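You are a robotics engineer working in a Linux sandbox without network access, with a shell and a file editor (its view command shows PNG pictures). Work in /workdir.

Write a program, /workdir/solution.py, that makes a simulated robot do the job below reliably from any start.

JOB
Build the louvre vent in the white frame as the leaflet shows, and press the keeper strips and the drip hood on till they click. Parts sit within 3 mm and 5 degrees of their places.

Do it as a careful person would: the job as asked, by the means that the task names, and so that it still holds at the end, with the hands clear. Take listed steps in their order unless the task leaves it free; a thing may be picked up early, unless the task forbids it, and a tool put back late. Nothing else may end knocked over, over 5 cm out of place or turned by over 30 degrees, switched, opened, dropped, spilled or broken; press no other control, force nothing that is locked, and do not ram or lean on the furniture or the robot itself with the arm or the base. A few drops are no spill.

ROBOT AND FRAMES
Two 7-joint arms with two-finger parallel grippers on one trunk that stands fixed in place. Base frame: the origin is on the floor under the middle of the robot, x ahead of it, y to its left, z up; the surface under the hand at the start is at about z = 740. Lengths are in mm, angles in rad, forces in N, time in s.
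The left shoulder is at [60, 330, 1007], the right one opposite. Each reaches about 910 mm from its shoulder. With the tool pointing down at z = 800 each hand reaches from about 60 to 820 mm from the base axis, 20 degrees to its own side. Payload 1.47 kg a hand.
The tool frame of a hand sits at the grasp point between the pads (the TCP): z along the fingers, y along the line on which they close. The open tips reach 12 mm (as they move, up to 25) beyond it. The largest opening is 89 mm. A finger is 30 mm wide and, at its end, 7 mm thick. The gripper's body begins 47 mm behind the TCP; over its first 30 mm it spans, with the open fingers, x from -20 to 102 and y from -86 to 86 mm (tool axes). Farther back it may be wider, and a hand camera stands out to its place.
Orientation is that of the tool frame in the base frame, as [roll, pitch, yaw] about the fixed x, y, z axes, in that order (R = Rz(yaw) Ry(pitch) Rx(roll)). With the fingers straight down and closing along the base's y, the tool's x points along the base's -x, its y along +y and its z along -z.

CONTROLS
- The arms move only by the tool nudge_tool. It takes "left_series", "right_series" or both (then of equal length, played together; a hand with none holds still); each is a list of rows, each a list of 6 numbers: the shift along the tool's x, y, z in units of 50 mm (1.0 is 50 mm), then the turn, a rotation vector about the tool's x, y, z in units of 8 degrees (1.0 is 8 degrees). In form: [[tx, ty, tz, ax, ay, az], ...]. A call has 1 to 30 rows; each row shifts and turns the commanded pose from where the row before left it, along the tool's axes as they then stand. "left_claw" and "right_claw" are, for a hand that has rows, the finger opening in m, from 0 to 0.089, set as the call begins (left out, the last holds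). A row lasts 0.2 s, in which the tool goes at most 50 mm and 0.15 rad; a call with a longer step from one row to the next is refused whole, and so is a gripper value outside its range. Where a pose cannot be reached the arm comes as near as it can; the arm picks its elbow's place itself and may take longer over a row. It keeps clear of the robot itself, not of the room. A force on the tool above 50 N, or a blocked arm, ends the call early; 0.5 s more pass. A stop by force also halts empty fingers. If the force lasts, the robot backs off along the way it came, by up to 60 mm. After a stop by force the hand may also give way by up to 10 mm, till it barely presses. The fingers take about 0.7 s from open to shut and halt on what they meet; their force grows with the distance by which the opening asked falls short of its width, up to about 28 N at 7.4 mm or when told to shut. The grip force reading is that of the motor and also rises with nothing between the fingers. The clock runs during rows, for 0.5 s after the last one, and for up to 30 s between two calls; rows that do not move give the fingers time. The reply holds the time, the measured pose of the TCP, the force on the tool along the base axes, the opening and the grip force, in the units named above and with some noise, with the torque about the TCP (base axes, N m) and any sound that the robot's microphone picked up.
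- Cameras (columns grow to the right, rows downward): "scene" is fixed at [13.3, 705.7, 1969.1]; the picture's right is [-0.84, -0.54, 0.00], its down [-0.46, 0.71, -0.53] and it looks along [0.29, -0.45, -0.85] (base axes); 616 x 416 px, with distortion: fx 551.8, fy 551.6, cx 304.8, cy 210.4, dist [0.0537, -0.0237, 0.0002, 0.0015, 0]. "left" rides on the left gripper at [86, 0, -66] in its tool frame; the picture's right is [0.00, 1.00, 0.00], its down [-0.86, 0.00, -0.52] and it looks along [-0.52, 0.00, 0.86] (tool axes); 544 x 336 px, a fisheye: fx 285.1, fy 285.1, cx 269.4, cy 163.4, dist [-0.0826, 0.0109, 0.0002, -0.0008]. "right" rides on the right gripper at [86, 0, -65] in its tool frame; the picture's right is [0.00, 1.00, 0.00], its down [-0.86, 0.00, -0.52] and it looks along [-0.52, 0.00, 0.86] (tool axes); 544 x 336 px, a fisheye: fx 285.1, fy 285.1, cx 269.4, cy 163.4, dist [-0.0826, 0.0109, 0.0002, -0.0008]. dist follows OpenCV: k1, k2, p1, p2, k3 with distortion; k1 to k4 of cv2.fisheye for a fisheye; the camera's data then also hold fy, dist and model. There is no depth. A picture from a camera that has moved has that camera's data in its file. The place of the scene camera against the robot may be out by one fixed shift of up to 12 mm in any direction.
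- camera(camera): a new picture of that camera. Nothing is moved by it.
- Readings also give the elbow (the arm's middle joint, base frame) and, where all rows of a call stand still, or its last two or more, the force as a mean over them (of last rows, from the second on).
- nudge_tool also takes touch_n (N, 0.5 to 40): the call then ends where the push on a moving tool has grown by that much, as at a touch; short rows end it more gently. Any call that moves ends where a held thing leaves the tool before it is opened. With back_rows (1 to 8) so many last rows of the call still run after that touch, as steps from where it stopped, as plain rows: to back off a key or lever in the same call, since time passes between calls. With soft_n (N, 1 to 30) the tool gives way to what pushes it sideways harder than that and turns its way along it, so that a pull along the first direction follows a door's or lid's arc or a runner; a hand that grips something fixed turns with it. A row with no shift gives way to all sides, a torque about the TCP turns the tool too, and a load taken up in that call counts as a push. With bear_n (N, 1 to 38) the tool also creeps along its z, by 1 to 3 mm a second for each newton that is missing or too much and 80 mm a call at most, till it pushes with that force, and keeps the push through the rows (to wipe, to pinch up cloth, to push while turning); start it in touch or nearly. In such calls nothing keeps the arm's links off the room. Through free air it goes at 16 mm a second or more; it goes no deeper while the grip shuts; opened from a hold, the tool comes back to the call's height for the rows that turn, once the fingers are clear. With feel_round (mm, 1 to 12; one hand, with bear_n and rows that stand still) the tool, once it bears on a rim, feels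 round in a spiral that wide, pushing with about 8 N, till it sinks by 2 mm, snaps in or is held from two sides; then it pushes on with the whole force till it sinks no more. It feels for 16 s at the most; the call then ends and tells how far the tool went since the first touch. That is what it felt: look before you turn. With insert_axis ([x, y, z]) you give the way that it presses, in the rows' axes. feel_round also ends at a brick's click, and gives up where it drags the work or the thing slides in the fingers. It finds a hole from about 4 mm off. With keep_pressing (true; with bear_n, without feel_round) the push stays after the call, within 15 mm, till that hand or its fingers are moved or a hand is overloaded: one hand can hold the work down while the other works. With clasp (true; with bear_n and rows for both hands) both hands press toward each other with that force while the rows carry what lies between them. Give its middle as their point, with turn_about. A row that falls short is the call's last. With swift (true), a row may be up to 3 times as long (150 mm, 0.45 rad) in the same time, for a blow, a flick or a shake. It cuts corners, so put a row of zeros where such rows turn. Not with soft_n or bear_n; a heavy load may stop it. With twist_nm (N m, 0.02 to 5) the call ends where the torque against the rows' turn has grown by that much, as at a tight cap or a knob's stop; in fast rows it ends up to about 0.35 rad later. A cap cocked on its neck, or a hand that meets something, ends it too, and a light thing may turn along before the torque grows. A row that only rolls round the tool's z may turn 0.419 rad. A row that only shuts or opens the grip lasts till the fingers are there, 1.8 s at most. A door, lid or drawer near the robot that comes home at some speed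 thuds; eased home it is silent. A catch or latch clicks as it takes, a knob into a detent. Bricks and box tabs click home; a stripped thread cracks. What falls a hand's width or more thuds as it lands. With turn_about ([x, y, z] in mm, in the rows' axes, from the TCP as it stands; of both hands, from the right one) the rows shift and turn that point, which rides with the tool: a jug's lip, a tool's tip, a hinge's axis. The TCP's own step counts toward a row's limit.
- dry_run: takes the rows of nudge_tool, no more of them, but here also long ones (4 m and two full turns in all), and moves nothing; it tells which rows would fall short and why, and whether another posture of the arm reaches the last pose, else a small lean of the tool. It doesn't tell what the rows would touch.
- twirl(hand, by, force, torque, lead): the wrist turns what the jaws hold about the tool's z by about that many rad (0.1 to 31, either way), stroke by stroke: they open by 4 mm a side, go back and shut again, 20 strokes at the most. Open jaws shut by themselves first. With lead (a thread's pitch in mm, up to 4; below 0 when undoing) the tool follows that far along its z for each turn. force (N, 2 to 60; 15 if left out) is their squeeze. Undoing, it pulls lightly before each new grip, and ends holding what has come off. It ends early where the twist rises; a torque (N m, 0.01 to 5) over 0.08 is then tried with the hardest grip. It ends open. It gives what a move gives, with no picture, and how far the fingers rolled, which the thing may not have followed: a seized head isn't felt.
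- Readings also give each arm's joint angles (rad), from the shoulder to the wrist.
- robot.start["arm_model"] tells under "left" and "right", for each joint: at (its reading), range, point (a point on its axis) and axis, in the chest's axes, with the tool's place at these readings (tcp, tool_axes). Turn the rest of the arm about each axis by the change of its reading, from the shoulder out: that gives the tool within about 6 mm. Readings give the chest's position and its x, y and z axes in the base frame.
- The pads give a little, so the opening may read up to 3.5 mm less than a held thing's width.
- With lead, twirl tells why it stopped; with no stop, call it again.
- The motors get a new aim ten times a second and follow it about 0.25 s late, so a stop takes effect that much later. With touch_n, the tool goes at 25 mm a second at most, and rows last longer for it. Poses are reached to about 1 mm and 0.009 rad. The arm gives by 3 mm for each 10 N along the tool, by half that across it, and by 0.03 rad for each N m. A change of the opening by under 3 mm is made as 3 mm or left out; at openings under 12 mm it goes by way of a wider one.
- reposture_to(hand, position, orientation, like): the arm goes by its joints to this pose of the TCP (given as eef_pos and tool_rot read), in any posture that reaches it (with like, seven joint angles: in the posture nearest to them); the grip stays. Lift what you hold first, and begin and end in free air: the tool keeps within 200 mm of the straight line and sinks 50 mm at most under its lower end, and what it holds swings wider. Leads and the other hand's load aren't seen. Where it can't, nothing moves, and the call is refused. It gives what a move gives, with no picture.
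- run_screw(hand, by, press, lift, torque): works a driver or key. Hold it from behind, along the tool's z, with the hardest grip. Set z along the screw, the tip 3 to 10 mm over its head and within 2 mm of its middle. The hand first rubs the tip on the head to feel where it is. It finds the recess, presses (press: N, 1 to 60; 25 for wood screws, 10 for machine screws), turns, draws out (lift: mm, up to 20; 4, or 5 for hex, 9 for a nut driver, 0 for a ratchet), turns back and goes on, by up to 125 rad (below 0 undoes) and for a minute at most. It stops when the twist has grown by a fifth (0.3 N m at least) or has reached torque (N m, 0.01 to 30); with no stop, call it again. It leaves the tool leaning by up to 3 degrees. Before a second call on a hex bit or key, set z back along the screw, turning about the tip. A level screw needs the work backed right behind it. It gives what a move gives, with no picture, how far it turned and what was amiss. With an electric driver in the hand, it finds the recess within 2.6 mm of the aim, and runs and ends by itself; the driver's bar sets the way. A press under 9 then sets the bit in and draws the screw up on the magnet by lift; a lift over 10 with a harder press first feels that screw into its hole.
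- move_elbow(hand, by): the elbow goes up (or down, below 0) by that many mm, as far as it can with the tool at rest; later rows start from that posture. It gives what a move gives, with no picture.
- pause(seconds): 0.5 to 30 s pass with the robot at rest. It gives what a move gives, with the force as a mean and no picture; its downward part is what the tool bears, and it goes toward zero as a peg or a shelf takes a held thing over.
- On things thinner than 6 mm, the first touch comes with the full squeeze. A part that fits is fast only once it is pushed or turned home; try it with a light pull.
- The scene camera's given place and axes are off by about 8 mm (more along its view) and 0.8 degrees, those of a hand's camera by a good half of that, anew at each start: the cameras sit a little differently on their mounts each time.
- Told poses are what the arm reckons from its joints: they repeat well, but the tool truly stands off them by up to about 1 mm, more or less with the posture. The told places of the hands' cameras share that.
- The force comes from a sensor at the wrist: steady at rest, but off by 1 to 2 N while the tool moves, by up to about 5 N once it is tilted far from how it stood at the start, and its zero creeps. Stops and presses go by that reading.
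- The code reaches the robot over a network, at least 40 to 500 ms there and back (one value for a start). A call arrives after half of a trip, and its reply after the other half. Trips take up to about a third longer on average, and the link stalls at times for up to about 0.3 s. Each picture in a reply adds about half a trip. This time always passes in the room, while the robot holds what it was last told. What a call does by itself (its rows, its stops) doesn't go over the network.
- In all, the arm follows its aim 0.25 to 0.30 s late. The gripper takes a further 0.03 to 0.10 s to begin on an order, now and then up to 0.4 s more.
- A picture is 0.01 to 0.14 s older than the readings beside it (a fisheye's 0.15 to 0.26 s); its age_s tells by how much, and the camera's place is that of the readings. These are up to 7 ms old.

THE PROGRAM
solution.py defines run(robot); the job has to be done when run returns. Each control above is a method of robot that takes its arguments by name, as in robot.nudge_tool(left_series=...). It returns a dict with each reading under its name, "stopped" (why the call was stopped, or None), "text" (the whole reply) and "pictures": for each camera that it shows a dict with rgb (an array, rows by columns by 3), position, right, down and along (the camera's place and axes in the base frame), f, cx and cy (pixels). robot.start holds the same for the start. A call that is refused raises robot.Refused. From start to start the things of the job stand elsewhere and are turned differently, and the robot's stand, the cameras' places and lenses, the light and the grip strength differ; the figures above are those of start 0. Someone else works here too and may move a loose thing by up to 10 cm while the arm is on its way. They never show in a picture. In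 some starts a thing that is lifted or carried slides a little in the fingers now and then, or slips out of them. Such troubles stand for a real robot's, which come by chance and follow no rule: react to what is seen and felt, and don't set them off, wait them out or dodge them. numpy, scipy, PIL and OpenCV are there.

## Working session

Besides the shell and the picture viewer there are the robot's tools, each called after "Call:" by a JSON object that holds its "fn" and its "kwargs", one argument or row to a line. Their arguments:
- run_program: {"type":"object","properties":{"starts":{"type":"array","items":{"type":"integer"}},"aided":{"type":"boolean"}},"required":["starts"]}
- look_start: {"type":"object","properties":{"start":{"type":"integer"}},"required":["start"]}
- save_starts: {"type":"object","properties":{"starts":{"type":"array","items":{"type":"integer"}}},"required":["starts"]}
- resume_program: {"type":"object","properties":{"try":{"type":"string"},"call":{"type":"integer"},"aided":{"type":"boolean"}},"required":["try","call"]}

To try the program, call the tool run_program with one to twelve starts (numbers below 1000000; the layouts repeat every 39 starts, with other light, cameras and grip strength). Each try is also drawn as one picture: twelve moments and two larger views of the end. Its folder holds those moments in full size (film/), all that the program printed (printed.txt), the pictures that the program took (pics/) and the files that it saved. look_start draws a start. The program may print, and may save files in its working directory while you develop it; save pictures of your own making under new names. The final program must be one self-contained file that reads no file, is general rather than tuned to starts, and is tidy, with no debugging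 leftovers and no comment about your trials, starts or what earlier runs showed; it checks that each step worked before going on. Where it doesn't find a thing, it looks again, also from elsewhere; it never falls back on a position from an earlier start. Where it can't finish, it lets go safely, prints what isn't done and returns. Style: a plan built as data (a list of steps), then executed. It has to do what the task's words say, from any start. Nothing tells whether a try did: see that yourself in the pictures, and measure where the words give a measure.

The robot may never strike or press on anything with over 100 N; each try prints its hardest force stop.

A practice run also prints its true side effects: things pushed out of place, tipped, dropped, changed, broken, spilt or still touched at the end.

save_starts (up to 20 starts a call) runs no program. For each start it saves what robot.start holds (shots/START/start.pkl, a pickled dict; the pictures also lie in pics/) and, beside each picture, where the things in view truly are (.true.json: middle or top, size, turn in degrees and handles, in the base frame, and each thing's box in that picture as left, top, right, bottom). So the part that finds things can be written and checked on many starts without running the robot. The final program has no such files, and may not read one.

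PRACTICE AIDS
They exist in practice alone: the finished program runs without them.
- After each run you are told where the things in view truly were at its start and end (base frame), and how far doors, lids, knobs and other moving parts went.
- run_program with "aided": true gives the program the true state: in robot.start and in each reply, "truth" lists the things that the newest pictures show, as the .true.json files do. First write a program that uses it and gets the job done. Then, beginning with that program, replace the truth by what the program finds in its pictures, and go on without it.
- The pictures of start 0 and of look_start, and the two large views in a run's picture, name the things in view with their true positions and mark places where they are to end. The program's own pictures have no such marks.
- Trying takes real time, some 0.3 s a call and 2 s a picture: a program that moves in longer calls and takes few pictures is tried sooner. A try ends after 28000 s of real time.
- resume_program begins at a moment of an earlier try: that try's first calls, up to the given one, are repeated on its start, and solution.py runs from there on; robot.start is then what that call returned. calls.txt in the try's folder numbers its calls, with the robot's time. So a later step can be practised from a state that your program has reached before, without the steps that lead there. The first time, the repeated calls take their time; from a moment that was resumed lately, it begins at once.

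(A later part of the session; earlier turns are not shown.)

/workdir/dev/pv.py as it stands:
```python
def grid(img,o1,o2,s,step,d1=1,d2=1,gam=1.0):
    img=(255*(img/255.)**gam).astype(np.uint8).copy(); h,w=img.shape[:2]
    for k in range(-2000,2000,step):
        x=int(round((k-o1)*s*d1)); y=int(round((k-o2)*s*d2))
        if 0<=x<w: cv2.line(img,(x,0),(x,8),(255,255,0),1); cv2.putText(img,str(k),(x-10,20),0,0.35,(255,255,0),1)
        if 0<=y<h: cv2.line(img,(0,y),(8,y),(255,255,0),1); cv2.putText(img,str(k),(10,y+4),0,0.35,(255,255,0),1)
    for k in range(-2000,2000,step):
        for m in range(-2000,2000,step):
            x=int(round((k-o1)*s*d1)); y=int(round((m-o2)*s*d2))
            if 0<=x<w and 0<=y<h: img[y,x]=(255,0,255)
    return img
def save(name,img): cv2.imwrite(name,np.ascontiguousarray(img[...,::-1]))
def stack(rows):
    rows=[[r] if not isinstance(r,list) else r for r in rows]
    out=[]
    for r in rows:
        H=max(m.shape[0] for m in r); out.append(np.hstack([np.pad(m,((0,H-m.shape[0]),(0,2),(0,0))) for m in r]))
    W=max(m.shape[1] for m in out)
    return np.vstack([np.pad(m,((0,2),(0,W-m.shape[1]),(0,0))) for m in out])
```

```bash
cd /workdir && cat src/b_vision.py src/c_find.py
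```

```text
# ---------------------------------------------------------------- pictures

CAMERA_TILT = 31.06
CAMERA_MOUNT = shift(86.5, 0, -66.4) @ turn('y', -CAMERA_TILT) @ turn('z', 90)


class Shot:
    """A picture of a hand's camera. Its pose follows the hand's mount as that is refined."""

    def __init__(self, hand, picture):
        self.hand, self.tool, self.leverage = hand, hand.pose, hand.leverage
        self.rgb = picture['rgb'].astype(np.float32)
        self.focal = np.array([picture['f'], picture['fy']])
        self.centre = np.array([picture['cx'], picture['cy']])
        self.lens = np.r_[picture['dist'][3::-1], 1]
        rows, columns = np.indices(self.rgb.shape[:2])
        covered = (np.hypot(columns - self.centre[0], rows - self.centre[1]) > 266).astype(np.uint8)
        for corners in hand_prisms(hand.gap)[:7]:
            outline = self.pixels(moved(inv(hand.mount), corners.reshape(-1, 3)))
            cv2.fillConvexPoly(covered, cv2.convexHull(outline.astype(np.int32)), 1)
        covered[[0, -1]] = covered[:, [0, -1]] = 1
        margin = 7 if hand.calibrated else 35
        covered[4:-4, 4:-4] = cv2.dilate(covered[4:-4, 4:-4], np.ones((margin, margin), np.uint8))
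        self.clear = 1 - cv2.dilate(covered, np.ones((3, 3), np.uint8))

    @property
    def camera(self):
        return self.tool @ self.hand.mount

    def pixels(self, points):
        """Where points that are given in the camera's axes appear."""
        radius = np.hypot(points[..., 0], points[..., 1]) + 1e-9
        angle = np.minimum(np.arctan2(radius, points[..., 2]), 1.5)
        scale = angle * np.polyval(self.lens, angle * angle) / radius
        return self.centre + self.focal * points[..., :2] * scale[..., None]

    def project(self, points):
        return self.pixels(moved(inv(self.camera), points))

    def shows(self, pixels):
        column = np.clip(pixels[..., 0].round().astype(int), 0, self.clear.shape[1] - 1)
        row = np.clip(pixels[..., 1].round().astype(int), 0, self.clear.shape[0] - 1)
        return self.clear[row, column] > 0


def sample(image, pixels, smooth=cv2.INTER_LINEAR):
    pixels = pixels.astype(np.float32)
    return cv2.remap(image, pixels[..., 0], pixels[..., 1], smooth)


def table_colour(shot, height):
    """The commonest colour over the middle of the table."""
    grid = np.stack(np.meshgrid(np.arange(380, 900, 14.0), np.arange(-300, 700, 14.0), [height]), -1)[:, :, 0]
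    pixels = shot.project(grid)
    colours = sample(shot.rgb, pixels)[shot.shows(pixels)] + 4
    if len(colours) < 20:
        return np.median(shot.rgb.reshape(-1, 3), 0)
    colours = colours[::1 + len(colours) // 600]
    tone = np.c_[np.log(colours).mean(1) / 0.1, np.log(colours[:, 0] / colours[:, 2]) / 0.04]
    alike = norm(tone[:, None] - tone, axis=2) < 1
    return np.median(colours[alike[alike.sum(1).argmax()]], 0)


# ---------------------------------------------------------------- fitting a shape to edges

def visible_edges(shot, shape, view, blockers):
    """Indices, pixels and image normals of the edge points in sight; view is the shape's pose in the camera."""
    pixels = shot.pixels(moved(view, shape.points))
    along = shot.pixels(moved(view, shape.points + shape.tangents)) - pixels
    index = np.flatnonzero(shot.shows(pixels) & (norm(along, axis=1) > 0.15))
    index = index[~shape.hides(shape.points[index], inv(view)[:3, 3])]
    for thing in blockers:
        to_thing = inv(thing.pose) @ shot.camera
        index = index[~thing.kind.hull.hides(moved(to_thing @ view, shape.points[index]), to_thing[:3, 3])]
    return index, pixels[index], unit(along[index, ::-1] * [-1, 1])


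def nearest_edges(shot, pixels, normals, width):
    """For each pixel: how far along its normal the likeliest edge lies, and that edge's contrast."""
    steps = np.arange(-int(2.5 * width) - 3, int(2.5 * width) + 3.1, 0.5)
    line = pixels[:, None] + normals[:, None] * steps[:, None]
    sideways = normals[:, None, ::-1] * [-1, 1]
    profile = sum(sample(shot.rgb, line + k * sideways, cv2.INTER_CUBIC) for k in (-1.5, -0.5, 0.5, 1.5)) / 4
    light = np.maximum(profile, 0) ** 2.2
    slope = norm(light[:, 4:] - light[:, :-4] + light[:, 3:-1] - light[:, 1:-3], axis=2)
    slope /= 11.4 * np.maximum(profile.mean((1, 2)), 20)[:, None] ** 1.2
    before, here, after, steps = slope[:, :-2], slope[:, 1:-1], slope[:, 2:], steps[3:-3]
    merit = (here >= before) * (here > after) * np.sqrt(here) * np.exp(-0.5 * (steps / width) ** 2)
    best = np.arange(len(pixels)), merit.argmax(1)
    bend = np.minimum(before[best] - 2 * here[best] + after[best], -1e-6)
    offsets = steps[best[1]] + 0.5 * np.clip(0.5 * (before[best] - after[best]) / bend, -1, 1)
    return offsets, here[best] * (merit[best] > 0) * (abs(offsets) < 2.5 * width)


def unambiguous(pixels, normals, offsets, reach):
    """Rules out matches that could as well belong to a neighbouring edge of the shape."""
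    across = normals @ pixels.T - (normals * pixels).sum(1)[:, None]
    tangents = normals[:, ::-1] * [-1, 1]
    beside = abs(tangents @ pixels.T - (tangents * pixels).sum(1)[:, None]) < reach[:, None]
    rivals = beside & (abs(normals @ normals.T) > 0.9) & (abs(across) > 0.25)
    return ~(rivals & ((abs(across - offsets[:, None]) < abs(offsets)[:, None]) | (abs(across) < 1.5))).any(1)


@dataclass
class Fit:
    values: np.ndarray
    doubt: np.ndarray
    support: float
    count: int


def fit_edges(shots, shape, view, spread, widths, blockers=()):
    """Finds the values for which view(values, shot), the shape's pose in the camera, fits the pictures' edges.

    spread tells how far from zero each value is expected, widths how far (px) each round searches.
    """
    spread = np.array(spread, float)
    values, probes = np.zeros(len(spread)), np.eye(len(spread)) * 0.01
    for width in widths:
        slopes, misses, weights, found, count = [np.zeros((0, len(spread)))], [[]], [[]], 0, 0
        for shot in shots:
            pose = view(values, shot)
            index, pixels, normals = visible_edges(shot, shape, pose, blockers)
            if len(index) == 0:
                continue
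            points = shape.points[index]
            offsets, contrast = nearest_edges(shot, pixels, normals, width)
            found += ((abs(offsets) < 1) * np.minimum(contrast / 6, 1)).sum()
            count += len(index)
            reach = 0.6 * shape.spacing * shot.focal[0] / norm(moved(pose, points), axis=1)
            used = (contrast > 2) & unambiguous(pixels, normals, offsets, reach)
            shifts = np.array([shot.pixels(moved(view(values + probe, shot), points)) - pixels for probe in probes])
            slopes.append((shifts * normals).sum(2).T[used] / 0.01)
            misses.append(offsets[used])
            weights.append(np.minimum(contrast[used] / 10, 1) ** 2)
        slopes, misses, weights = np.vstack(slopes), np.concatenate(misses), np.concatenate(weights)
        step = np.zeros(len(spread))
        for scale in np.array([3, 2, 1.5, 1, 1, 1]) * max(0.3, width / 3):
            weighted = slopes.T * weights / (1 + ((misses - slopes @ step) / scale) ** 2)
            stiffness = weighted @ slopes + np.diag(0.25 / spread ** 2)
            step = np.linalg.solve(stiffness, weighted @ misses - 0.25 * values / spread ** 2)
        values = values + step
    return Fit(values, 0.5 * np.sqrt(np.diag(inv(stiffness))), found / max(count, 1), count)


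def slide(values):
    return shift(*values[:3]) @ turn('z', values[3])


def fit_on_plane(shots, shape, pose, blockers, widths=(3, 1.5, 1, 0.7), spread=(20, 20, 0.01, 8)):
    """Refines the place and heading of a shape; gives the pose, at the height it had, and the fit."""
    fit = fit_edges(shots, shape, lambda values, shot: inv(shot.camera) @ pose @ slide(values),
                    spread, widths, blockers)
    return pose @ slide(fit.values * [1, 1, 0, 1]), fit


def slid_along(shots, shape, pose, blockers, reach=60):
    """The pose, shifted along the shape's length to where its edges show best."""
    offsets = np.arange(-reach, reach + 0.5)
    score = -0.002 * abs(offsets)
    for shot in shots:
        view = inv(shot.camera) @ pose
        index, _, normals = visible_edges(shot, shape, view, blockers)
        if len(index):
            pixels = shot.pixels(moved(view, shape.points[index] + np.outer(offsets, [1, 0, 0])[:, None]))
            before, after = sample(shot.rgb, pixels - normals), sample(shot.rgb, pixels + normals)
            contrast = np.minimum(norm(after - before, axis=2) / (norm(after + before, axis=2) + 60), 0.1)
            crosswise = abs(shape.tangents[index, 0]) < 0.9
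            score += np.where(shot.shows(pixels), contrast, contrast[reach]) @ np.where(crosswise, 30, 5)
    return pose @ shift(offsets[score.argmax()])


def mount_by_fingers(shots):
    """The pose of a camera in its tool frame, from the outline of the open fingers in the mean of its pictures."""
    mean, shape = copy.copy(shots[0]), open_fingers_shape()
    mean.rgb, mean.clear = np.mean([shot.rgb for shot in shots], 0), np.pad(np.ones_like(mean.clear)[1:-1, 1:-1], 1)
    starts = [CAMERA_MOUNT @ shift(*offset) for offset in itertools.product((0, -4, 4), (0, -4, 4), (0, -7, 7))]
    fits = [fit_edges([mean], shape, lambda values, _: inv(motion(values) @ start),
                      (5, 5, 5, 0.4, 0.4, 0.4), (8, 5, 3, 2, 1, 0.7)) for start in starts]
    best = np.argmax([fit.support for fit in fits])
    return motion(fits[best].values) @ starts[best]


def calibrate(hands, shots, shape, pose):
    """Refines the frame's pose together with the cameras' mounts and the joints' zeros; gives None if it fits badly.

    The fingers tell where each camera stands from its TCP, and the frame how it is turned about that.
    The edges of thin walls are easily taken for each other, so it also starts anew from beside the best so far.
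    """
    def own(values, hand):
        """A hand's share of the values: the turn of its camera and the offsets of its joints."""
        share = values[4:].reshape(len(hands), 10)[hands.index(hand)]
        return motion(np.r_[0, 0, 0, share[:3]]), share[3:]

    def view(values, shot):
        twist, offsets = own(start + values, shot.hand)
        return inv(shot.tool @ motion(offsets @ shot.leverage) @ twist @ shot.hand.mount) @ pose @ slide(start + values)

    for hand in hands:
        hand.mount = mount_by_fingers([shot for shot in shots if shot.hand is hand])
    spread = [10, 10, 0.5, 2] + ([1] * 3 + [0.05] * 7) * len(hands)
    best, support = np.zeros(len(spread)), 0
    for aside in ((0, 0), (0, 0), (0, 4), (0, -4), (4, 0), (-4, 0), (0, 0)):
        start = best + np.pad(aside, (0, len(spread) - 2))
        fit = fit_edges(shots, shape, view, spread, (6, 4, 3, 2, 1.5, 1, 0.7, 0.7))
        if fit.support > support:
            best, support = start + fit.values, fit.support
    if support < 0.7:
        return None
    for hand in hands:
        twist, hand.offsets = own(best, hand)
        hand.mount, hand.calibrated = twist @ hand.mount, True
    for shot in shots:
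        shot.tool = shot.tool @ motion(shot.hand.offsets @ shot.leverage)
    return pose @ slide(best)


# ---------------------------------------------------------------- the things of the job

def ramp(value, none, full):
    return np.clip((value - none) / (full - none), 0, 1)


def blueness(rgb):
    return (rgb[..., 2] - rgb[..., 0]) / (rgb.mean(-1) + 0.1)


COLOURS = {  # from 0 to 1, of colours that are given as multiples of the table's
    'red': lambda rgb: ramp(rgb[..., 0] / (rgb[..., 1] + 0.05), 1.3, 1.8),
    'white': lambda rgb: ramp(rgb.mean(-1), 1.0, 1.25),
    'paper': lambda rgb: ramp(blueness(rgb), 0.0, 0.06) * ramp(rgb.mean(-1), 0.7, 0.9),
    'black': lambda rgb: ramp(rgb[..., 0], 0.8, 0.5) * ramp(blueness(rgb), -0.2, 0),
    'bluish': lambda rgb: ramp(rgb[..., 2] - rgb[..., 0], -0.05, 0.1) * ramp(rgb[..., 0], 1.0, 0.8),
    'blue': lambda rgb: ramp(blueness(rgb), 0.02, 0.2) * ramp(rgb[..., 2], 0.35, 0.65),
}


@dataclass(eq=False)
class Kind:
    name: str
    shape: Shape          # what its edges look like
    hull: Shape           # what it hides and is in the way of
    colour: str
    level: float          # the height of the face by which it is found
    patches: list         # rectangles (x0, x1, y0, y1) that have the colour, seen from above
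    feet: tuple = (0,)    # heights at which it may stand, on the table or in a rack
    symmetric: bool = True


def bar(length, width, height, edges_above=-math.inf):
    return Shape([box(-length / 2, length / 2, -width / 2, width / 2, 0, height)], 4, edges_above)


FRAME = Kind('frame', frame_shape(), frame_shape(), 'red', 34.7, [(-127, -114, -55, 55)], symmetric=False)
LEAFLET = Kind('leaflet', Shape([prism([(0, 0), (0.2, 0), (142.2, 265), (142, 265)], 0, -210, 210)], 10),
               Shape([prism([(-8, 0), (290, 0), (150, 272), (132, 272)], 0, -220, 220)], 12),
               'paper', 0, [(-205, 205, 3, 12)], symmetric=False)
SCREEN = Kind('screen', screen_shape(), Shape([box(-106, 106, -78, 78, 0, 5), box(-1.5, 1.5, -20, 20, 5, 17)]),
              'blue', 5, [(-103, 103, 71, 75), (-103, 103, -75, -71), (-2, 2, -70, 70)])
COMB = Kind('comb', comb_shape(), bar(213, 12, COMB_HEIGHT), 'black', COMB_HEIGHT, [(-104, 104, -4, 4)], (0, 4), False)
SLAT = Kind('slat', bar(188, 3, 38, 17), bar(188, 3, 38), 'bluish', 38, [(-92, 92, 0, 0)], (5,))
KEEPER = Kind('keeper strip', bar(212, 19, 12.4), bar(212, 19, 12.4), 'white', 12.4, [(-104, 104, -7, 7)])
HOOD = Kind('drip hood', hood_shape(), hood_shape(), 'blue', 14.7, [(-71, 71, -10, 7)], symmetric=False)


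@dataclass(eq=False)
class Thing:
    kind: Kind
    pose: np.ndarray
    merit: float = 0.0

    def distance(self, points):
        return self.kind.hull.distance(moved(inv(self.pose), points))

    def outline(self):
        return moved(self.pose, self.kind.hull.points)


def overhead_view(shots, grid, table):
    """At each point of a level grid: the mean colour, in multiples of the table's, and the mean edge.

    An edge is a complex number: its strength, up to 1, at twice the angle of its normal.
    """
    colours, edges, weights = 0, 0, 1e-6
    for shot in shots:
        pixels, sight = shot.project(grid), shot.camera[:3, 3] - grid
        weight = shot.shows(pixels) * (300 * sight[..., 2] / (sight ** 2).sum(-1)) ** 3
        colour = sample(shot.rgb, pixels) / table_colour(shot, table)
        tone = np.log(colour + 0.15)
        slope = (cv2.Sobel(tone, -1, 1, 0) + 1j * cv2.Sobel(tone, -1, 0, 1)) ** 2
        colours = colours + weight[..., None] * colour
        edges = edges + weight * slope.sum(-1) / (abs(slope).sum(-1) + 0.15)
        weights = weights + weight
    return colours / weights[..., None], edges / weights


def likely_poses(kind, shots, area, table, others, grain=2.0):
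    """Yields scores and poses, best first, at which the kind's top face shows its colour and its edges."""
    x0, x1, y0, y1 = area
    grid = np.stack(np.meshgrid(np.arange(x0, x1, grain), np.arange(y0, y1, grain), [table]), -1)[:, :, 0]
    colours, edges = overhead_view(shots, grid + [0, 0, kind.level + np.mean(kind.feet)], table)
    colours = COLOURS[kind.colour](colours)
    for thing in others:
        local, hull = moved(inv(thing.pose), grid)[..., :2], thing.kind.hull
        colours[((local > hull.low[:2]) & (local < hull.high[:2])).all(-1)] = 0
    level = (abs(kind.shape.points[:, 2] - kind.level) < 0.5) & (abs(kind.shape.tangents[:, 2]) < 0.01)
    rim, tangents = kind.shape.points[level], kind.shape.tangents[level]
    face = np.array([(x, y, 0) for x0, x1, y0, y1 in kind.patches
                     for x in np.linspace(x0, x1, 9) for y in np.linspace(y0, y1, 5)])
    margin = int(2 * norm(rim, axis=1).max() / grain) + 4
    colours, edges = np.pad(colours, margin), np.pad(edges, margin)
    best, angles = np.zeros(colours.shape), np.zeros(colours.shape)
    coloured = np.flatnonzero(colours > 0.25)
    for angle in np.arange(0, 180 if kind.symmetric else 360, 2.0):
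        turned = turn('z', angle)
        to_face, to_rim = [(moved(turned, points) / grain).round().astype(int) @ [1, colours.shape[1], 0]
                           for points in (face, rim)]
        cells = coloured - to_face[len(face) // 2]
        cells = cells[colours.take(cells[:, None] + to_face[::6]).mean(1) > 0.35]
        normals = -(moved(turned, tangents) @ [1, 1j, 0]) ** 2
        score = (edges.take(cells[:, None] + to_rim) @ normals.conj()).real / len(rim)
        score *= colours.take(cells[:, None] + to_face).mean(1)
        better = score > best.flat[cells]
        best.flat[cells[better]], angles.flat[cells[better]] = score[better], angle
    best, angles = best[margin:-margin, margin:-margin], angles[margin:-margin, margin:-margin]
    while best.max() > 0.1:
        peak = np.unravel_index(best.argmax(), best.shape)
        pose = shift(*grid[peak]) @ turn('z', angles[peak])
        yield best[peak], pose
        best[(abs(moved(inv(pose), grid)[..., :2]) < kind.shape.high[:2] * [1, 0.5] + 8).all(-1)] = 0


def table_edge(shots, frame):
    """The frame's pose, drawn back to the long edge before it at which the table's colour ends."""
    steps = np.arange(-400, -130, 1.5)
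    grid = moved(frame, np.stack(np.meshgrid(steps, np.arange(-400, 400, 1.5), [0]), -1)[:, :, 0])
    colours, edges = overhead_view(shots, grid, frame[2, 3])
    bare = ramp(norm(colours - 1, axis=2), 0.5, 0.2)
    strength = (edges.real[:, :-6] * bare[:, 6:]).mean(0)
    return frame @ shift(steps[np.convolve(strength, (1, 2, 3, 2, 1), 'same').argmax()])


def best_shots(shots, point, count=6):
    """The pictures that show the point largest."""
    showing = [shot for shot in shots if shot.shows(shot.project(point + np.eye(3) * 40)).any()]
    return sorted(showing, key=lambda shot: norm(shot.camera[:3, 3] - point))[:count]


def search(kind, count, shots, area, table, others):
    """Up to so many things of a kind within the area, the surest first, that stand clear of the others."""
    found = []
    for score, seed in itertools.islice(likely_poses(kind, shots, area, table, others), 2 * count + 3):
        near = best_shots(shots, seed[:3, 3])
        flips = (0, 180) if kind in (COMB, HOOD) else (0,)
        trials = [fit_on_plane(near, kind.shape, seed @ shift(z=foot) @ turn('z', flip), others)
                  for foot in kind.feet for flip in flips]
        pose, fit = max(trials, key=lambda trial: trial[1].support)
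        pose, fit = fit_on_plane(near, kind.shape, slid_along(near, kind.shape, pose, others), others, (1.5, 1, 0.7))
        found.append(Thing(kind, pose, math.sqrt(score) * fit.support * min(1, fit.count / 60)))
    kept = []
    for thing in sorted(found, key=lambda thing: -thing.merit):
        if all((other.distance(thing.outline()) < -0.5).mean() < 0.03 for other in [*others, *kept]):
            kept.append(thing)
    return kept
```

```bash
cd /workdir && cat dev/dbg.py tmp/common.py tmp/p1.py tmp/ed.py; cat tmp/p1.out; ls runs | tail -20
```

```text
# ---- debugging suffix
import pickle, time, traceback
np.set_printoptions(precision=2, suppress=True, linewidth=200)
LOG = open('log.txt', 'w', buffering=1); REC = []; CTX = {'tag': '', 'n': 0, 'b': None}
def log(*a): print('%3d' % CTX['n'], *a, file=LOG)
def wrap(owner, name, after=None, before=None):
    raw = owner.__dict__[name] if isinstance(owner, type) else owner[name]
    static = isinstance(raw, staticmethod); f = raw.__func__ if static else raw
    def g(*a, **k):
        old = CTX['tag']; CTX['tag'] = name if name not in ('call', 'shoot', 'feel', 'move', 'swing_to') else old
        if before: before(*a, **k)
        t = time.process_time()
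        try: r = f(*a, **k)
        except Trouble as e:
            if not getattr(e, 'seen', 0): log('   TROUBLE in', name, e); e.seen = 1
            raise
        finally: CTX['tag'] = old
        CTX['dt'] = time.process_time() - t
        if after: after(r, *a, **k)
        return r
    if isinstance(owner, type): setattr(owner, name, staticmethod(g) if static else g)
    else: owner[name] = g
def P(p): return '(%.1f %.1f %.1f|%.1f)' % (*p[:3, 3], heading(p))
def _call(r, h, control, **k):
    CTX['n'] += 1
    if h.reading('grip_force') > 10: CTX['gap'] = h.gap
    for l in h.readings['text'].split('\n'):
        if 'heard' in l: log('   ', l, 'F', h.reading('ft_force'))
    if r and "row's line" not in r: log('    STOP', r)
wrap(Hand, 'call', _call)
def _shoot(s, h):
    CTX['n'] += 1; b = CTX['b']
    REC.append(dict(joints=h.joints, leverage=s.leverage, side=h.side, tool=s.tool, gap=h.gap, mount=h.mount, cal=h.calibrated, tag=CTX['tag'], n=CTX['n'],
                    pic=dict(rgb=s.rgb.astype(np.uint8), f=s.focal[0], fy=s.focal[1], cx=s.centre[0], cy=s.centre[1], dist=list(s.lens[3::-1])),
                    load=h.load and (h.load.kind.name, h.load.pose), fixed=[(t.kind.name, t.pose) for t in b.fixed], loose=[(t.kind.name, t.pose) for t in b.loose], focus=CTX.get('focus')))
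wrap(Hand, 'shoot', _shoot)
_fit = fit_edges
def fit_edges(*a, **k):
    r = _fit(*a, **k); CTX['fits'] = (CTX.get('fits', []) + [r])[-12:]; return r
def focus(part): CTX['focus'] = (part.kind.name, part.pose)
wrap(Builder, '__init__', lambda r, b, robot: CTX.update(b=b))
wrap(globals(), 'calibrate', lambda r, *a: log('calibrate', r is not None and P(r), 'sup', np.array([f.support for f in CTX['fits'][-7:]]), *[h.offsets for h in a[0]], '%.0fs' % CTX['dt']))
wrap(globals(), 'search', lambda r, kind, n, shots, *a: log('search', kind.name, len(shots), '%.1fs' % CTX['dt'], ' '.join('%.2f%s' % (t.merit, P(t.pose)) for t in r[:n + 1])))
wrap(Builder, 'attempt', None, lambda b, step: log('==', step.task, 't', b.hands[0].readings['time_s']))
def G(g):
    z = g.tool[:3, 2]; return 'grasp(%.0f %.0f %.0f|lean %.0f %.0f|yaw %.0f)' % (*g.tool[:3, 3], math.degrees(math.asin(-z[0])), math.degrees(math.asin(-z[1])), heading(g.tool))
wrap(Builder, 'plan_carry', lambda c, b, part, step: log(' plan', P(part.pose), c.hand.side, G(c.grasp), ' > '.join(map(P, c.track)) if c.track else 'lean %.0f' % math.degrees(math.acos(min(1, c.variant[2, 2]))), '%.1fs' % CTX['dt']))
wrap(Builder, 'look_over', None, lambda b, part, c: focus(part))
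wrap(Builder, 'confirm', lambda r, b, part, s: log(' confirm', r, difference(CTX['focus'][1], part.pose)[[0, 1, 2, 5]], 'sup', np.array([f.support for f in CTX['fits'][-10::2]]), '%.2f' % CTX['fits'][-1].support, CTX['fits'][-1].count))
wrap(Builder, 'pick_up', lambda r, b, part, h, g: log(' picked gap', h.gap, 'grip', h.reading('grip_force')))
wrap(Builder, 'measure', lambda r, h: log(' measure load', difference(inv(CTX['b'].in_hand[2].tool), h.load.pose), 'sup', np.array([f.support for f in CTX['fits'][-3:]]), 'gap', h.gap))
def _feel(r, h):
    CTX['feels'] = (CTX.get('feels', []) + [r])[-8:]
    if CTX['tag'] == 'lead_in':
        if CTX.get('free') is None: CTX['free'] = r; return
        ax = CTX['way'][0][:3, :3]; d = (r - CTX['free']) @ ax
        log('   at', difference(CTX['way'][-1], h.pose @ h.load.pose)[:3], 'F', d[0], 'M', d[1].round())
wrap(Hand, 'feel', _feel)
wrap(Builder, 'lead_in', lambda r, b, h, way, step: log(' lead_in ->', r, difference(way[-1], h.pose @ h.load.pose)[:3], 'F', h.reading('ft_force')), lambda b, h, way, step: CTX.update(free=None, way=way))
wrap(Builder, 'descend')
_move = Hand.move
def move(h, *a, **k):
    r = _move(h, *a, **k)
    if CTX['tag'] == 'bear': CTX['bear'].append(h.reading('ft_force').round().astype(int).tolist())
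    return r
Hand.move = move
wrap(Hand, 'bear', lambda r, h, p, f: log('   bear', p, len(CTX['bear']), CTX['bear'][-4:]), lambda *a: CTX.update(bear=[]))
wrap(Builder, 'slide', lambda r, b, part, h, g, t: log(' slid to', P(part.pose), 'gap', CTX.get('gap')))
wrap(globals(), 'table_edge', lambda r, shots, f: log('edge', difference(f, r)[0]))
wrap(Builder, 'stroke', lambda r, b, part, s, e, f=0: log('  stroke', f, 'N short %.1f' % r, difference(part.pose, e)[:3]))
for _n in ('set_down', 'let_go', 'build_in', 'approach'): wrap(Builder, _n)
_routes = Bench.routes
def routes(self, hand, start, end):
    for i, r in enumerate(_routes(self, hand, start, end)):
        CTX['detour'] = i; CTX['tries'] = CTX.get('tries', 0) + 1
        yield r
Bench.routes = routes
wrap(Bench, 'swing_to', lambda r, b, h, p, o=None: CTX['tries'] > 2 and log('    route', CTX['tries'], 'detour', CTX['detour'], h.joints), lambda b, h, p, o=None: CTX.update(tries=0))
_swing = Hand.swing
def swing(self, joints):
    try: _swing(self, joints)
    except self.robot.Refused as e: log('    REFUSED', self.side, self.joints, '->', joints, e); raise
    if abs(self.joints - joints).max() > 0.1: log('    other posture', joints, self.joints)
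Hand.swing = swing
_run = run
def run(robot):
    t = time.time()
    try: _run(robot)
    except Exception: traceback.print_exc(file=LOG); raise
    finally:
        log('end: cpu %.0f wall %.0f' % (time.process_time(), time.time() - t)); pickle.dump(REC, open('rec.pkl', 'wb'))
import pickle,glob,time,sys,os
for f in sorted(glob.glob('/workdir/src/[abc]_*.py')): exec(compile(open(f).read(),f,'exec'))
exec(open('/workdir/dev/pv.py').read())
np.set_printoptions(precision=2,suppress=True,linewidth=170)
lay=pickle.load(open('/workdir/tmp/lay.pkl','rb'))
M0=np.eye(4); M0[:3,:3]=np.array([[0,1,0],[-0.8566,0,-0.5159],[-0.5159,0,0.8566]]).T; M0[:3,3]=86.5,0,-66.4
def mkshot(h,pic,T,gap,lev=None):
    h.pose,h.gap,h.leverage=T,gap,lev; return Shot(h,pic)
class H:
    def __init__(s): s.mount=M0.copy(); s.calibrated=False
def load(s):
    V=pickle.load(open(f'/workdir/runs/021_start{s}/views.pkl','rb')); hands={'left':H(),'right':H()}; out=[]
    for v in V:
        T=np.eye(4); T[:3,3]=v['pose'][0]; T[:3,:3]=v['pose'][1]
        sh=mkshot(hands[v['h']],v['pic'],T,v['gap']); sh.tag=v['tag']; out.append(sh)
    return list(hands.values()),out
def true_frame(s):
    S=[t['centre'] for t in lay[s%39] if t['name']=='louvre slat']; return shift(np.median([s[0] for s in S])+44,np.median([s[1] for s in S])-270,740)
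STARTS=(0,4,7,9,15,18,22,26,29,30,32,38)
def truth(s,kind):
    nm={'screen':'insect screen','comb':'black slat comb','slat':'louvre slat','keeper strip':'white keeper strip','drip hood':'drip hood','leaflet':'leaflet'}
    if kind is FRAME: return [true_frame(s)@shift(1)]
    T=lay[s%39]
    if kind is LEAFLET: T=[t for t in pickle.load(open(f'/workdir/runs/021_start{s}/things.pkl','rb')) if t['name']=='leaflet' and -200<t['centre'][1]<400]
    out=[]
    for t in T:
        if t['name']==nm[kind.name]:
            P=shift(*t['centre'][:2],t['foot_top_z'][0])@turn('z',t['yaw']+(90 if kind in(SCREEN,COMB,KEEPER) else 0))
            out.append(P@shift(0,-96.5) if kind is LEAFLET else P)
    return out
def err(s,kind,P):
    best=None
    for T in truth(s,kind):
        for f in ((0,180) if kind in (SCREEN,SLAT,KEEPER) else (0,)):
            d=difference(T@turn('z',f),P)[[0,1,2,5]]
            if best is None or norm(d)<norm(best): best=d
    return best if best is not None else np.full(4,999.)
def calibrated(s):
    cal=pickle.load(open('/workdir/tmp/cal.pkl','rb')); hands,shots=load(s)
    for h,m in zip(hands,cal[s][1]): h.mount=m
    return hands,shots,cal[s][0]
AREA=(240,1080,-640,700)
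def draw(sh,things,sc=1.5,gam=0.8):
    im=cv2.resize((255*(sh.rgb/255)**gam).astype(np.uint8),None,fx=sc,fy=sc,interpolation=cv2.INTER_CUBIC)
    for t in things:
        idx,px,n=visible_edges(sh,t.kind.shape,inv(sh.camera)@t.pose,())
        for p in px: cv2.circle(im,tuple(np.round(((p+.5)*sc-.5)*8).astype(int)),6,(255,0,255),-1,cv2.LINE_AA,3)
    return np.ascontiguousarray(im[::-1,::-1])
KINDS={k.name:k for k in (FRAME,LEAFLET,SCREEN,COMB,SLAT,KEEPER,HOOD)}
def rec(run,tags=None):
    out=[]
    for r in pickle.load(open(glob.glob(f'/workdir/runs/{int(run):03d}_*/rec.pkl')[0] if str(run).isdigit() else f'/workdir/runs/{run}/rec.pkl','rb')):
        if tags and r['tag'] not in tags: continue
        h=H(); h.mount=r['mount']; h.calibrated=r['cal']; h.side=r['side']
        sh=mkshot(h,r['pic'],r['tool'],r['gap'],r.get('leverage')); sh.tag=r['tag']; sh.joints=r.get('joints'); sh.n=r['n']; sh.gap=r['gap']
        sh.load=r['load'] and Thing(KINDS[r['load'][0]],r['load'][1]); sh.focus=r['focus'] and Thing(KINDS[r['focus'][0]],r['focus'][1])
        sh.fixed=[Thing(KINDS[n],p) for n,p in r['fixed']]; sh.loose=[Thing(KINDS[n],p) for n,p in r['loose']]
        out.append(sh)
    return out
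exec(open('/workdir/tmp/common.py').read().replace('[abc]_','[a-g]_'))
class R:
    start=pickle.load(open('/workdir/shots/0/start.pkl','rb'))
def G(g):
    z = g.tool[:3, 2]; return '(%d,%d|%d,%d)' % tuple(round(v) for v in (g.tool[0, 3], g.tool[2,3], math.degrees(math.asin(-z[0])), math.degrees(math.asin(-z[1]))))
def setup(s):
    b=Builder(R); F=truth(s,FRAME)[0]; b.frame=Thing(FRAME,F); b.fixed=[b.frame]; b.top=Thing(TABLE_TOP,F@shift(-199))
    L=[t for t in lay[s] if t['name']=='leaflet']
    if L: b.fixed.append(Thing(LEAFLET,shift(*L[0]['centre'][:2],740)@turn('z',L[0]['yaw'])@shift(0,-96.5)))
    for k in (SCREEN,COMB,KEEPER,HOOD,SLAT): b.loose+=[Thing(k,p) for p in truth(s,k)]
    b.furniture+=[Thing(RACKS[p.kind],p.pose@shift(z=740-p.pose[2,3])) for p in b.loose if p.pose[2,3]>742]
    return b,F
#MAIN
KS=os.environ.get('K','ibwdl')
for s in (map(int,sys.argv[1:]) if len(sys.argv)>1 else range(39)):
    b,F=setup(s); out=[]; t=time.time()
    for st in PLAN:
        part=[p for p in b.loose if p.kind is st.kind][0]; o=st.kind.name[0]
        if st.kind.name[0] in KS or 'K' not in os.environ:
            try:
                for i in range(4):
                    c=b.plan_carry(part,st); o+=c.hand.side[0].upper()+G(c.grasp)
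                    if not c.track: o+='' if c.variant[2,2]>0.9999 else 'LEAN%.0f'%math.degrees(math.acos(c.variant[2,2])); break
                    part.pose=c.track[-1]@turn('z',c.grasp.twist); o+='TW%d'%c.grasp.twist if c.grasp.twist else ''; o+=''.join('>%d,%d|%d'%(*(p-F)[:2,3],heading(p)) for p in c.track)+' '
            except Trouble as e: o+=' FAIL'
            if st.kind is not SLAT or 'FAIL' in o or '>' in o: out.append(o)
        b.loose.remove(part); part.pose=F@st.seat; b.fixed.append(part)
    print(s,'%.0fs'%(time.time()-t),' '.join(out),flush=True)
def sub(f,a,b):
    f='/workdir/'+f; s=open(f).read(); assert s.count(a)==1,(f,s.count(a),a); open(f,'w').write(s.replace(a,b))
def between(f,a,b,new):
    f='/workdir/'+f; s=open(f).read(); i=s.index(a); j=s.index(b,i+1) if b else len(s); open(f,'w').write(s[:i]+new+s[j:])

A,B,C,D,E,F,G=[f'src/{n}.py' for n in 'a_geometry b_vision c_find d_robot e_plan f_bench g_job'.split()]
0 16s sR(0,31|0,0) cL(0,54|0,0) cR(0,54|0,0) kL(0,28|0,0) kL(0,31|0,0) dR(0,26|0,0)>-179,-320|180 L(45,14|0,0)
1 14s sR(0,31|0,0) cL(0,54|0,0) cR(0,54|0,0) kL(0,28|0,0) kL(-2,31|-15,0) dR(0,26|0,0)>-179,-320|0 L(-45,14|0,0)
2 44s sR(0,31|0,0) cR(0,54|0,0) cR(0,54|0,0) kL(25,28|0,0) kL(0,28|0,0) dR(0,26|0,0)>-179,-355|0 R(-42,17|15,0)
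3 114s sR(0,31|0,0) cL(0,54|0,0) cR(0,54|0,0) kL(0,28|0,0) kL(2,31|15,0) dR(6,29|-15,0)>-179,-285|0 L(-45,14|0,0)
4 90s sR(0,31|0,0) cL(0,54|0,0) cL(0,54|0,0) kL(0,28|0,0) kL(-3,32|-30,0) dR(0,26|0,0)>-179,-320|180 L(45,14|0,0)
5 82s sR(0,31|0,0) cL(0,54|0,0) cR(0,54|0,0) kL(0,28|0,0) kL(6,29|40,-17)TW-25>273,290|-91 L(3,32|30,0) dR(0,26|0,0)>-179,-355|0 L(-45,14|0,0)
6 23s sR(0,31|0,0) cL(0,54|0,0) cR(0,54|0,0) kL(0,28|0,0) kL(-3,32|-30,0) dR(0,26|0,0)>-179,-320|180 L(45,14|0,0)
7 16s sR(0,31|0,0) cR(-3,57|-15,0) cR(0,54|0,0) kL(0,28|0,0) kL(7,31|45,0) dR(0,30|30,0)>-179,-355|180 R(48,17|15,0)
8 23s sR(0,31|0,0) cL(0,54|0,0) cR(0,54|0,0) kL(0,28|0,0) kL(0,28|0,0) dR(6,29|-15,0)>-179,-285|0 L(-45,14|0,0)
9 23s sR(0,31|0,0) cL(-3,57|-15,0) cR(0,54|0,0) kL(0,28|0,0) kL(0,28|0,0) dR(-6,29|15,0)>-179,-355|180 R(42,17|-15,0)
10 24s sR(0,31|0,0) cL(0,54|0,0) cR(0,54|0,0) kL(0,28|0,0) kL(0,28|0,0) dR(0,26|0,0)>90,-355|-74>-179,-355|0 R(-42,17|15,0)
11 23s sR(0,31|0,0) cR(0,54|0,0) cR(0,54|0,0) kL(0,28|0,0) kL(0,28|0,0) dR(0,26|0,0)>-179,-285|180 L(45,14|0,0)
12 24s sR(0,31|0,0) cL(0,54|0,0) cR(0,54|0,0) kL(0,28|0,0) kL(6,29|40,-17)TW-25>226,387|-94 L(3,32|30,0) dR(0,26|0,0)>90,-355|-84>-179,-355|0 L(-48,17|-15,0)
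13 17s sR(0,31|0,0) cR(0,54|0,0) cR(0,54|0,0) kL(0,28|0,0) kL(0,28|0,0) dR(0,26|0,0)>-179,-355|180 R(42,17|-15,0)
14 22s sR(0,31|0,0) cL(0,54|0,0) cR(0,54|0,0) kL(0,28|0,0) kL(0,28|0,0) dR(0,26|0,0)>90,-320|-114>-179,-320|180 L(45,14|0,0)
15 24s sR(0,31|0,0) cL(0,54|0,0) cR(-3,57|-15,0) kL(0,28|0,0) kL(0,28|0,0) dR(7,29|45,0)>-179,-355|0 L(-45,14|0,0)
16 18s sR(0,34|0,15) cL(0,54|0,0) cR(0,54|0,0) kL(0,28|0,0) kL(-3,32|-30,0) dR(-6,29|15,0)>90,-355|-143>-179,-355|0 L(-48,17|-15,0)
17 30s sR(0,31|0,0) cL(0,54|0,0) cR(0,54|0,0) kL(0,28|0,0) kL(-89,34|-15,0)>-90,-330|-59 R(0,28|0,0) dR(0,26|0,0)>-179,-285|0 L(-45,14|0,0)
18 24s sR(0,31|0,0) cR(0,54|0,0) c FAIL kL(-2,31|-15,0) kL(6,29|40,17)TW25>187,110|78 L(2,31|15,0) dR(0,26|0,0)>-179,-285|0 L(-45,14|0,0)
19 17s sR(0,31|0,0) cL(-3,57|-15,0) cR(0,54|0,0) kL(0,28|0,0) kL(-6,29|-40,-17)TW25>182,272|-90 L(-3,32|-30,0) dR(0,30|30,0)>-179,-355|0 L(-51,18|-30,0)
20 17s sR(0,31|0,0) cR(0,54|0,0) cR(0,54|0,0) kL(0,28|0,0) kL(0,28|0,0) dR(0,30|-30,0)>-179,-355|180 R(45,14|0,0)
21 15s sR(0,31|0,0) cR(0,54|0,0) cR(0,54|0,0) kL(0,28|0,0) kL(0,28|0,0) dR(0,26|0,0)>-179,-320|0 L(-45,14|0,0)
22 14s sR(0,31|0,0) cL(0,54|0,0) cR(0,54|0,0) kL(0,28|0,0) kL(0,28|0,0) dR(-7,29|-45,0)>180,-355|79>-179,-355|180 L(45,14|0,0)
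23 14s sR(0,31|0,0) cR(0,54|0,0) cR(0,54|0,0) kL(0,28|0,0) kL(2,31|15,0) dR(0,26|0,0)>-179,-285|0 L(-48,17|-15,0)
24 16s sR(0,31|0,0) cL(0,54|0,0) cR(0,54|0,0) kL(0,28|0,0) kL(0,28|0,0) dR(0,26|0,0)>-179,-285|0 L(-45,14|0,0)
25 13s sR(0,31|0,0) cL(0,54|0,0) cR(0,54|0,0) kL(0,28|0,0) kL(-2,31|-15,0) dR(0,26|0,0)>90,-355|-109>-179,-355|180 R(42,17|-15,0)
26 14s sR(0,31|0,0) cR(0,54|0,0) cR(0,54|0,0) kL(0,28|0,0) kL(0,28|0,0) dR(0,26|0,0)>-179,-355|0 R(-42,17|15,0)
27 12s sR(0,31|0,0) cL(0,54|0,0) cR(0,54|0,0) kL(0,28|0,0) kL(-6,29|-40,17)TW-25>252,359|77 L(-3,32|-30,0) dR(6,29|-15,0)>-179,-320|0 L(-45,14|0,0)
28 12s sR(0,31|0,0) cL(0,54|0,0) cL(0,54|0,0) kL(0,28|0,0) kL(0,28|0,0) dR(0,26|0,0)>-179,-285|180 L(45,14|0,0)
29 10s sR(0,31|0,0) cL(0,54|0,0) cR(0,54|0,0) kL(0,28|0,0) kL(-28,32|-30,0) dR(0,26|0,0)>90,-355|59>-179,-355|0 R(-42,17|15,0)
30 11s sR(0,31|0,0) cR(-6,58|-30,0) cR(0,54|0,0) kL(0,28|0,0) kL(6,29|40,17)TW25>169,272|88 L(3,32|30,0) dR(0,26|0,0)>-179,-355|180 R(48,17|15,0)
31 11s sR(0,31|0,0) cL(0,54|0,0) cR(0,54|0,0) kL(0,28|0,0) kL(0,28|0,0) dR(0,26|0,0)>-179,-320|180 L(45,14|0,0)
32 8s sR(0,35|0,30) cL(0,54|0,0) cL(-3,57|-15,0) kL(-2,31|-15,0) kL(-32,31|-45,0) dR(-6,29|-40,17)TW-25>152,-164|75 R(-7,29|-45,0)>90,-320|50>-179,-320|180 L(42,17|-15,0)LEAN8
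33 8s sR(0,31|0,0) cR(-3,57|-15,0) cR(0,54|0,0) kL(25,28|0,0) kL(-2,31|-15,0) dR(0,26|0,0)>90,-355|-89>-179,-355|180 R(48,17|15,0)
34 9s sR(0,31|0,0) cR(0,54|0,0) cR(0,54|0,0) kL(0,28|0,0) kL(-7,31|-45,0) dR(0,26|0,0)>-179,-355|0 R(-39,18|30,0)
35 15s sR(0,31|0,0) cR(-3,57|-15,0) cR(0,54|0,0) kL(0,28|0,0) kL(-6,29|-40,17)TW-25>163,254|79 L(-3,32|-30,0) dR(6,29|-15,0)>-179,-355|0 R(-38,17|45,0)
36 16s sR(0,31|0,0) cR(0,54|0,0) cR(0,54|0,0) kL(0,28|0,0) kL(0,28|0,0) dR(0,26|0,0)>-179,-285|180 L(45,14|0,0)
37 15s sR(0,31|0,0) cL(0,54|0,0) cR(0,54|0,0) kL(0,28|0,0) kL(0,28|0,0) dR(0,26|0,0)>-179,-355|0 R(-42,17|15,0)
38 10s sR(0,34|0,15) cL(-3,57|-15,0) cR(0,54|0,0) kL(-2,31|-15,0) kL(5,29|33,27)TW40>225,203|107 L(7,31|45,0) dR(0,26|0,0)>-179,-285|0 L(-48,17|-15,0)LEAN12
037_start71
038_start71
039_start41
040_start110
040_start43
040_start45
040_start46
040_start47
040_start51
040_start54
040_start58
040_start66
040_start73
040_start77
040_start80
041_start110
041_start43
041_start51
041_start54
041_start80
```

```bash
cd /workdir && cut -c1-200 runs/040_start77/log.txt | sed -n '1,12p'; cut -c1-200 runs/040_start77/log.txt | sed -n '/drip hood onto/,$p' | head -50
```

```text
 15     other posture [ 0.19  0.08 -0.28  1.64 -0.07  1.68  2.79] [ 0.05  0.08 -0.13  1.64 -0.08  1.68  2.8 ]
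 26 search frame 8 3.0s 0.70(664.7 32.4 740.0|0.3) 0.25(433.6 32.6 740.0|179.9)
 64 calibrate (666.6 34.6 739.7|-0.1) sup 0.86 [0.86 0.86 0.86 0.86 0.86 0.86 0.86] 15s
 64 search leaflet 20 2.9s 0.64(855.3 -99.2 739.7|-89.6) 0.20(750.3 473.3 739.7|-80.1)
 75 edge -199.0
 75 search screen 23 2.9s 0.74(589.9 -326.7 739.7|95.0) 0.21(620.6 -351.4 739.7|5.1)
 75 search comb 23 7.1s 0.52(631.7 -126.4 743.7|-0.1) 0.51(631.8 -178.7 743.7|-0.2) 0.17(581.6 312.8 743.7|-88.5)
 75 search keeper strip 23 2.3s 0.92(891.2 237.8 739.7|107.4) 0.86(766.3 369.4 739.7|99.5) 0.14(894.3 249.3 739.7|101.4)
 75 search drip hood 23 3.2s 0.62(737.6 -293.2 739.7|91.9) 0.28(752.7 -292.7 739.7|-88.1)
 75 search slat 23 4.5s 0.81(591.4 305.1 744.7|89.9) 0.75(531.5 305.1 744.7|90.0) 0.70(621.4 304.9 744.7|89.9) 0.68(651.2 304.9 744.7|89.9) 0.65(681.2 304.8 744.7|90.0) 0.47(709.7 305.0 744.7|89.2) 0.
 75 == lay the insect screen into the frame t 152.6
 75  plan (589.9 -326.7 739.7|95.0) right grasp(-0 -3 34|lean -0 -15|yaw -90) lean 0 0.1s
548 == press the drip hood onto the far wall t 1100.4
548  plan (737.6 -293.2 739.7|91.9) right grasp(-6 3 29|lean -40 17|yaw -25) (737.6 -293.2 739.7|91.9) 0.9s
553  confirm True [ 0.51  0.01  0.   -0.  ] sup [0.97 0.39 0.44 0.43 0.4 ] 0.94 178
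562  slid to (738.6 -292.8 739.7|67.1) gap 25.2
562  plan (738.6 -292.8 739.7|67.1) right grasp(-6 3 29|lean -40 17|yaw -25) (738.6 -292.8 739.7|67.1) 0.9s
567  confirm True [-1.14  0.77  0.    6.5 ] sup [0.97 0.35 0.28 0.31 0.31] 0.22 178
567  plan (737.4 -293.6 739.7|73.6) right grasp(-6 3 29|lean -40 17|yaw -25) (737.4 -293.6 739.7|73.6) 0.9s
571  confirm True [-0.11  0.11  0.   -0.  ] sup [0.97 0.35 0.36 0.47 0.37] 0.96 178
580  slid to (738.1 -293.1 739.7|48.6) gap 25.2
580  plan (738.1 -293.1 739.7|48.6) right grasp(-6 3 29|lean -40 17|yaw -25) (738.1 -293.1 739.7|48.6) 0.9s
584     other posture [-0.62  0.64  0.72  1.99  0.15 -0.06  0.84] [-0.61  0.63  0.72  1.99  0.26 -0.06  0.75]
586  confirm True [0.89 0.48 0.   4.41] sup [0.94 0.31 0.29 0.24 0.37] 0.29 178
595  slid to (740.3 -293.2 739.7|23.8) gap 25.2
595  plan (740.3 -293.2 739.7|23.8) right grasp(-6 -3 29|lean -40 -17|yaw 25) (740.3 -293.2 739.7|23.8) 0.9s
601  confirm True [-4.58  0.52  0.    4.39] sup [0.99 0.35 0.42 0.23 0.61] 0.30 166
601  plan (735.9 -294.5 739.7|28.2) right grasp(-6 -3 29|lean -40 -17|yaw 25) (735.9 -294.5 739.7|28.2) 0.9s
605  confirm True [-0.27  0.02  0.   -0.  ] sup [0.99 0.24 0.6  0.24 0.61] 0.99 166
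614  slid to (736.4 -294.2 739.7|53.4) gap 25.2
614  plan (736.4 -294.2 739.7|53.4) right grasp(-6 3 29|lean -40 17|yaw -25) (736.4 -294.2 739.7|53.4) 0.9s
619  confirm True [ 2.46  0.82  0.   -4.75] sup [0.99 0.39 0.36 0.28 0.43] 0.31 178
628  slid to (739.7 -293.3 739.7|28.4) gap 22.1
628    TROUBLE in attempt the drip hood cannot be brought to the frame
628 == press the drip hood onto the far wall t 1257.3
628  plan (739.7 -293.3 739.7|28.4) right grasp(-6 -3 29|lean -40 -17|yaw 25) (739.7 -293.3 739.7|28.4) 0.7s
634  confirm True [-1.91  8.61  0.    3.63] sup [0.59 0.4  0.25 0.97 0.56] 0.28 166
634  plan (733.9 -286.6 739.7|32.0) right grasp(-6 -3 29|lean -40 -17|yaw 25) (733.9 -286.6 739.7|32.0) 0.7s
638  confirm True [ 0.24 -0.74  0.   -0.  ] sup [0.99 0.24 0.61 0.24 0.61] 1.00 166
647  slid to (736.3 -287.0 739.7|56.8) gap 23.2
647  plan (736.3 -287.0 739.7|56.8) right grasp(-6 3 29|lean -40 17|yaw -25) (736.3 -287.0 739.7|56.8) 0.8s
652  confirm True [ 3.87  6.66  0.   -5.58] sup [0.38 0.31 0.42 0.86 0.27] 0.32 178
652  plan (732.8 -280.1 739.7|51.2) right grasp(-6 3 29|lean -40 17|yaw -25) (732.8 -280.1 739.7|51.2) 0.7s
656  confirm True [ 0.68 -0.07  0.    0.  ] sup [0.96 0.41 0.3  0.47 0.39] 0.97 178
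665  slid to (735.7 -281.2 739.7|26.2) gap 25.2
665  plan (735.7 -281.2 739.7|26.2) right grasp(-6 -3 29|lean -40 -17|yaw 25) (735.7 -281.2 739.7|26.2) 0.7s
671  confirm False [-0.69 -1.03  0.    0.  ] sup [0.32 0.33 0.39 0.32 0.37] 0.28 166
681 search drip hood 3 0.4s 0.79(734.6 -281.3 739.7|31.4) 0.38(742.5 -294.0 739.7|-148.4)
681  plan (734.6 -281.3 739.7|31.4) right grasp(-6 -3 29|lean -40 -17|yaw 25) (734.6 -281.3 739.7|31.4) 0.7s
684  confirm True [-0.65  0.24  0.    0.  ] sup [0.99 0.23 0.61 0.23 0.62] 0.99 166
693  slid to (735.3 -281.6 739.7|56.5) gap 25.2
693  plan (735.3 -281.6 739.7|56.5) right grasp(-6 3 29|lean -40 17|yaw -25) (735.3 -281.6 739.7|56.5) 0.7s
698  confirm True [ 2.17  0.22  0.   -3.35] sup [1.   0.46 0.32 0.48 0.39] 0.32 178
707  slid to (737.0 -279.4 739.7|31.5) gap 24.9
707  plan (737.0 -279.4 739.7|31.5) right grasp(-6 -3 29|lean -40 -17|yaw 25) (737.0 -279.4 739.7|31.5) 0.7s
713  confirm True [-0.38 -0.27  0.    0.  ] sup [0.99 0.23 0.44 0.23 0.61] 0.99 166
722  slid to (738.9 -280.1 739.7|56.3) gap 23.2
722    TROUBLE in attempt the drip hood cannot be brought to the frame
722 == press the drip hood onto the far wall t 1434.4
722  plan (738.9 -280.1 739.7|56.3) right grasp(-6 3 29|lean -40 17|yaw -25) (738.9 -280.1 739.7|56.3) 0.7s
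727  confirm True [ 2.72  6.94  0.   -4.94] sup [0.37 0.99 0.57 0.99 0.27] 0.37 178
727  plan (734.6 -273.9 739.7|51.3) right grasp(-6 3 29|lean -40 17|yaw -25) (734.6 -273.9 739.7|51.3) 0.7s
```

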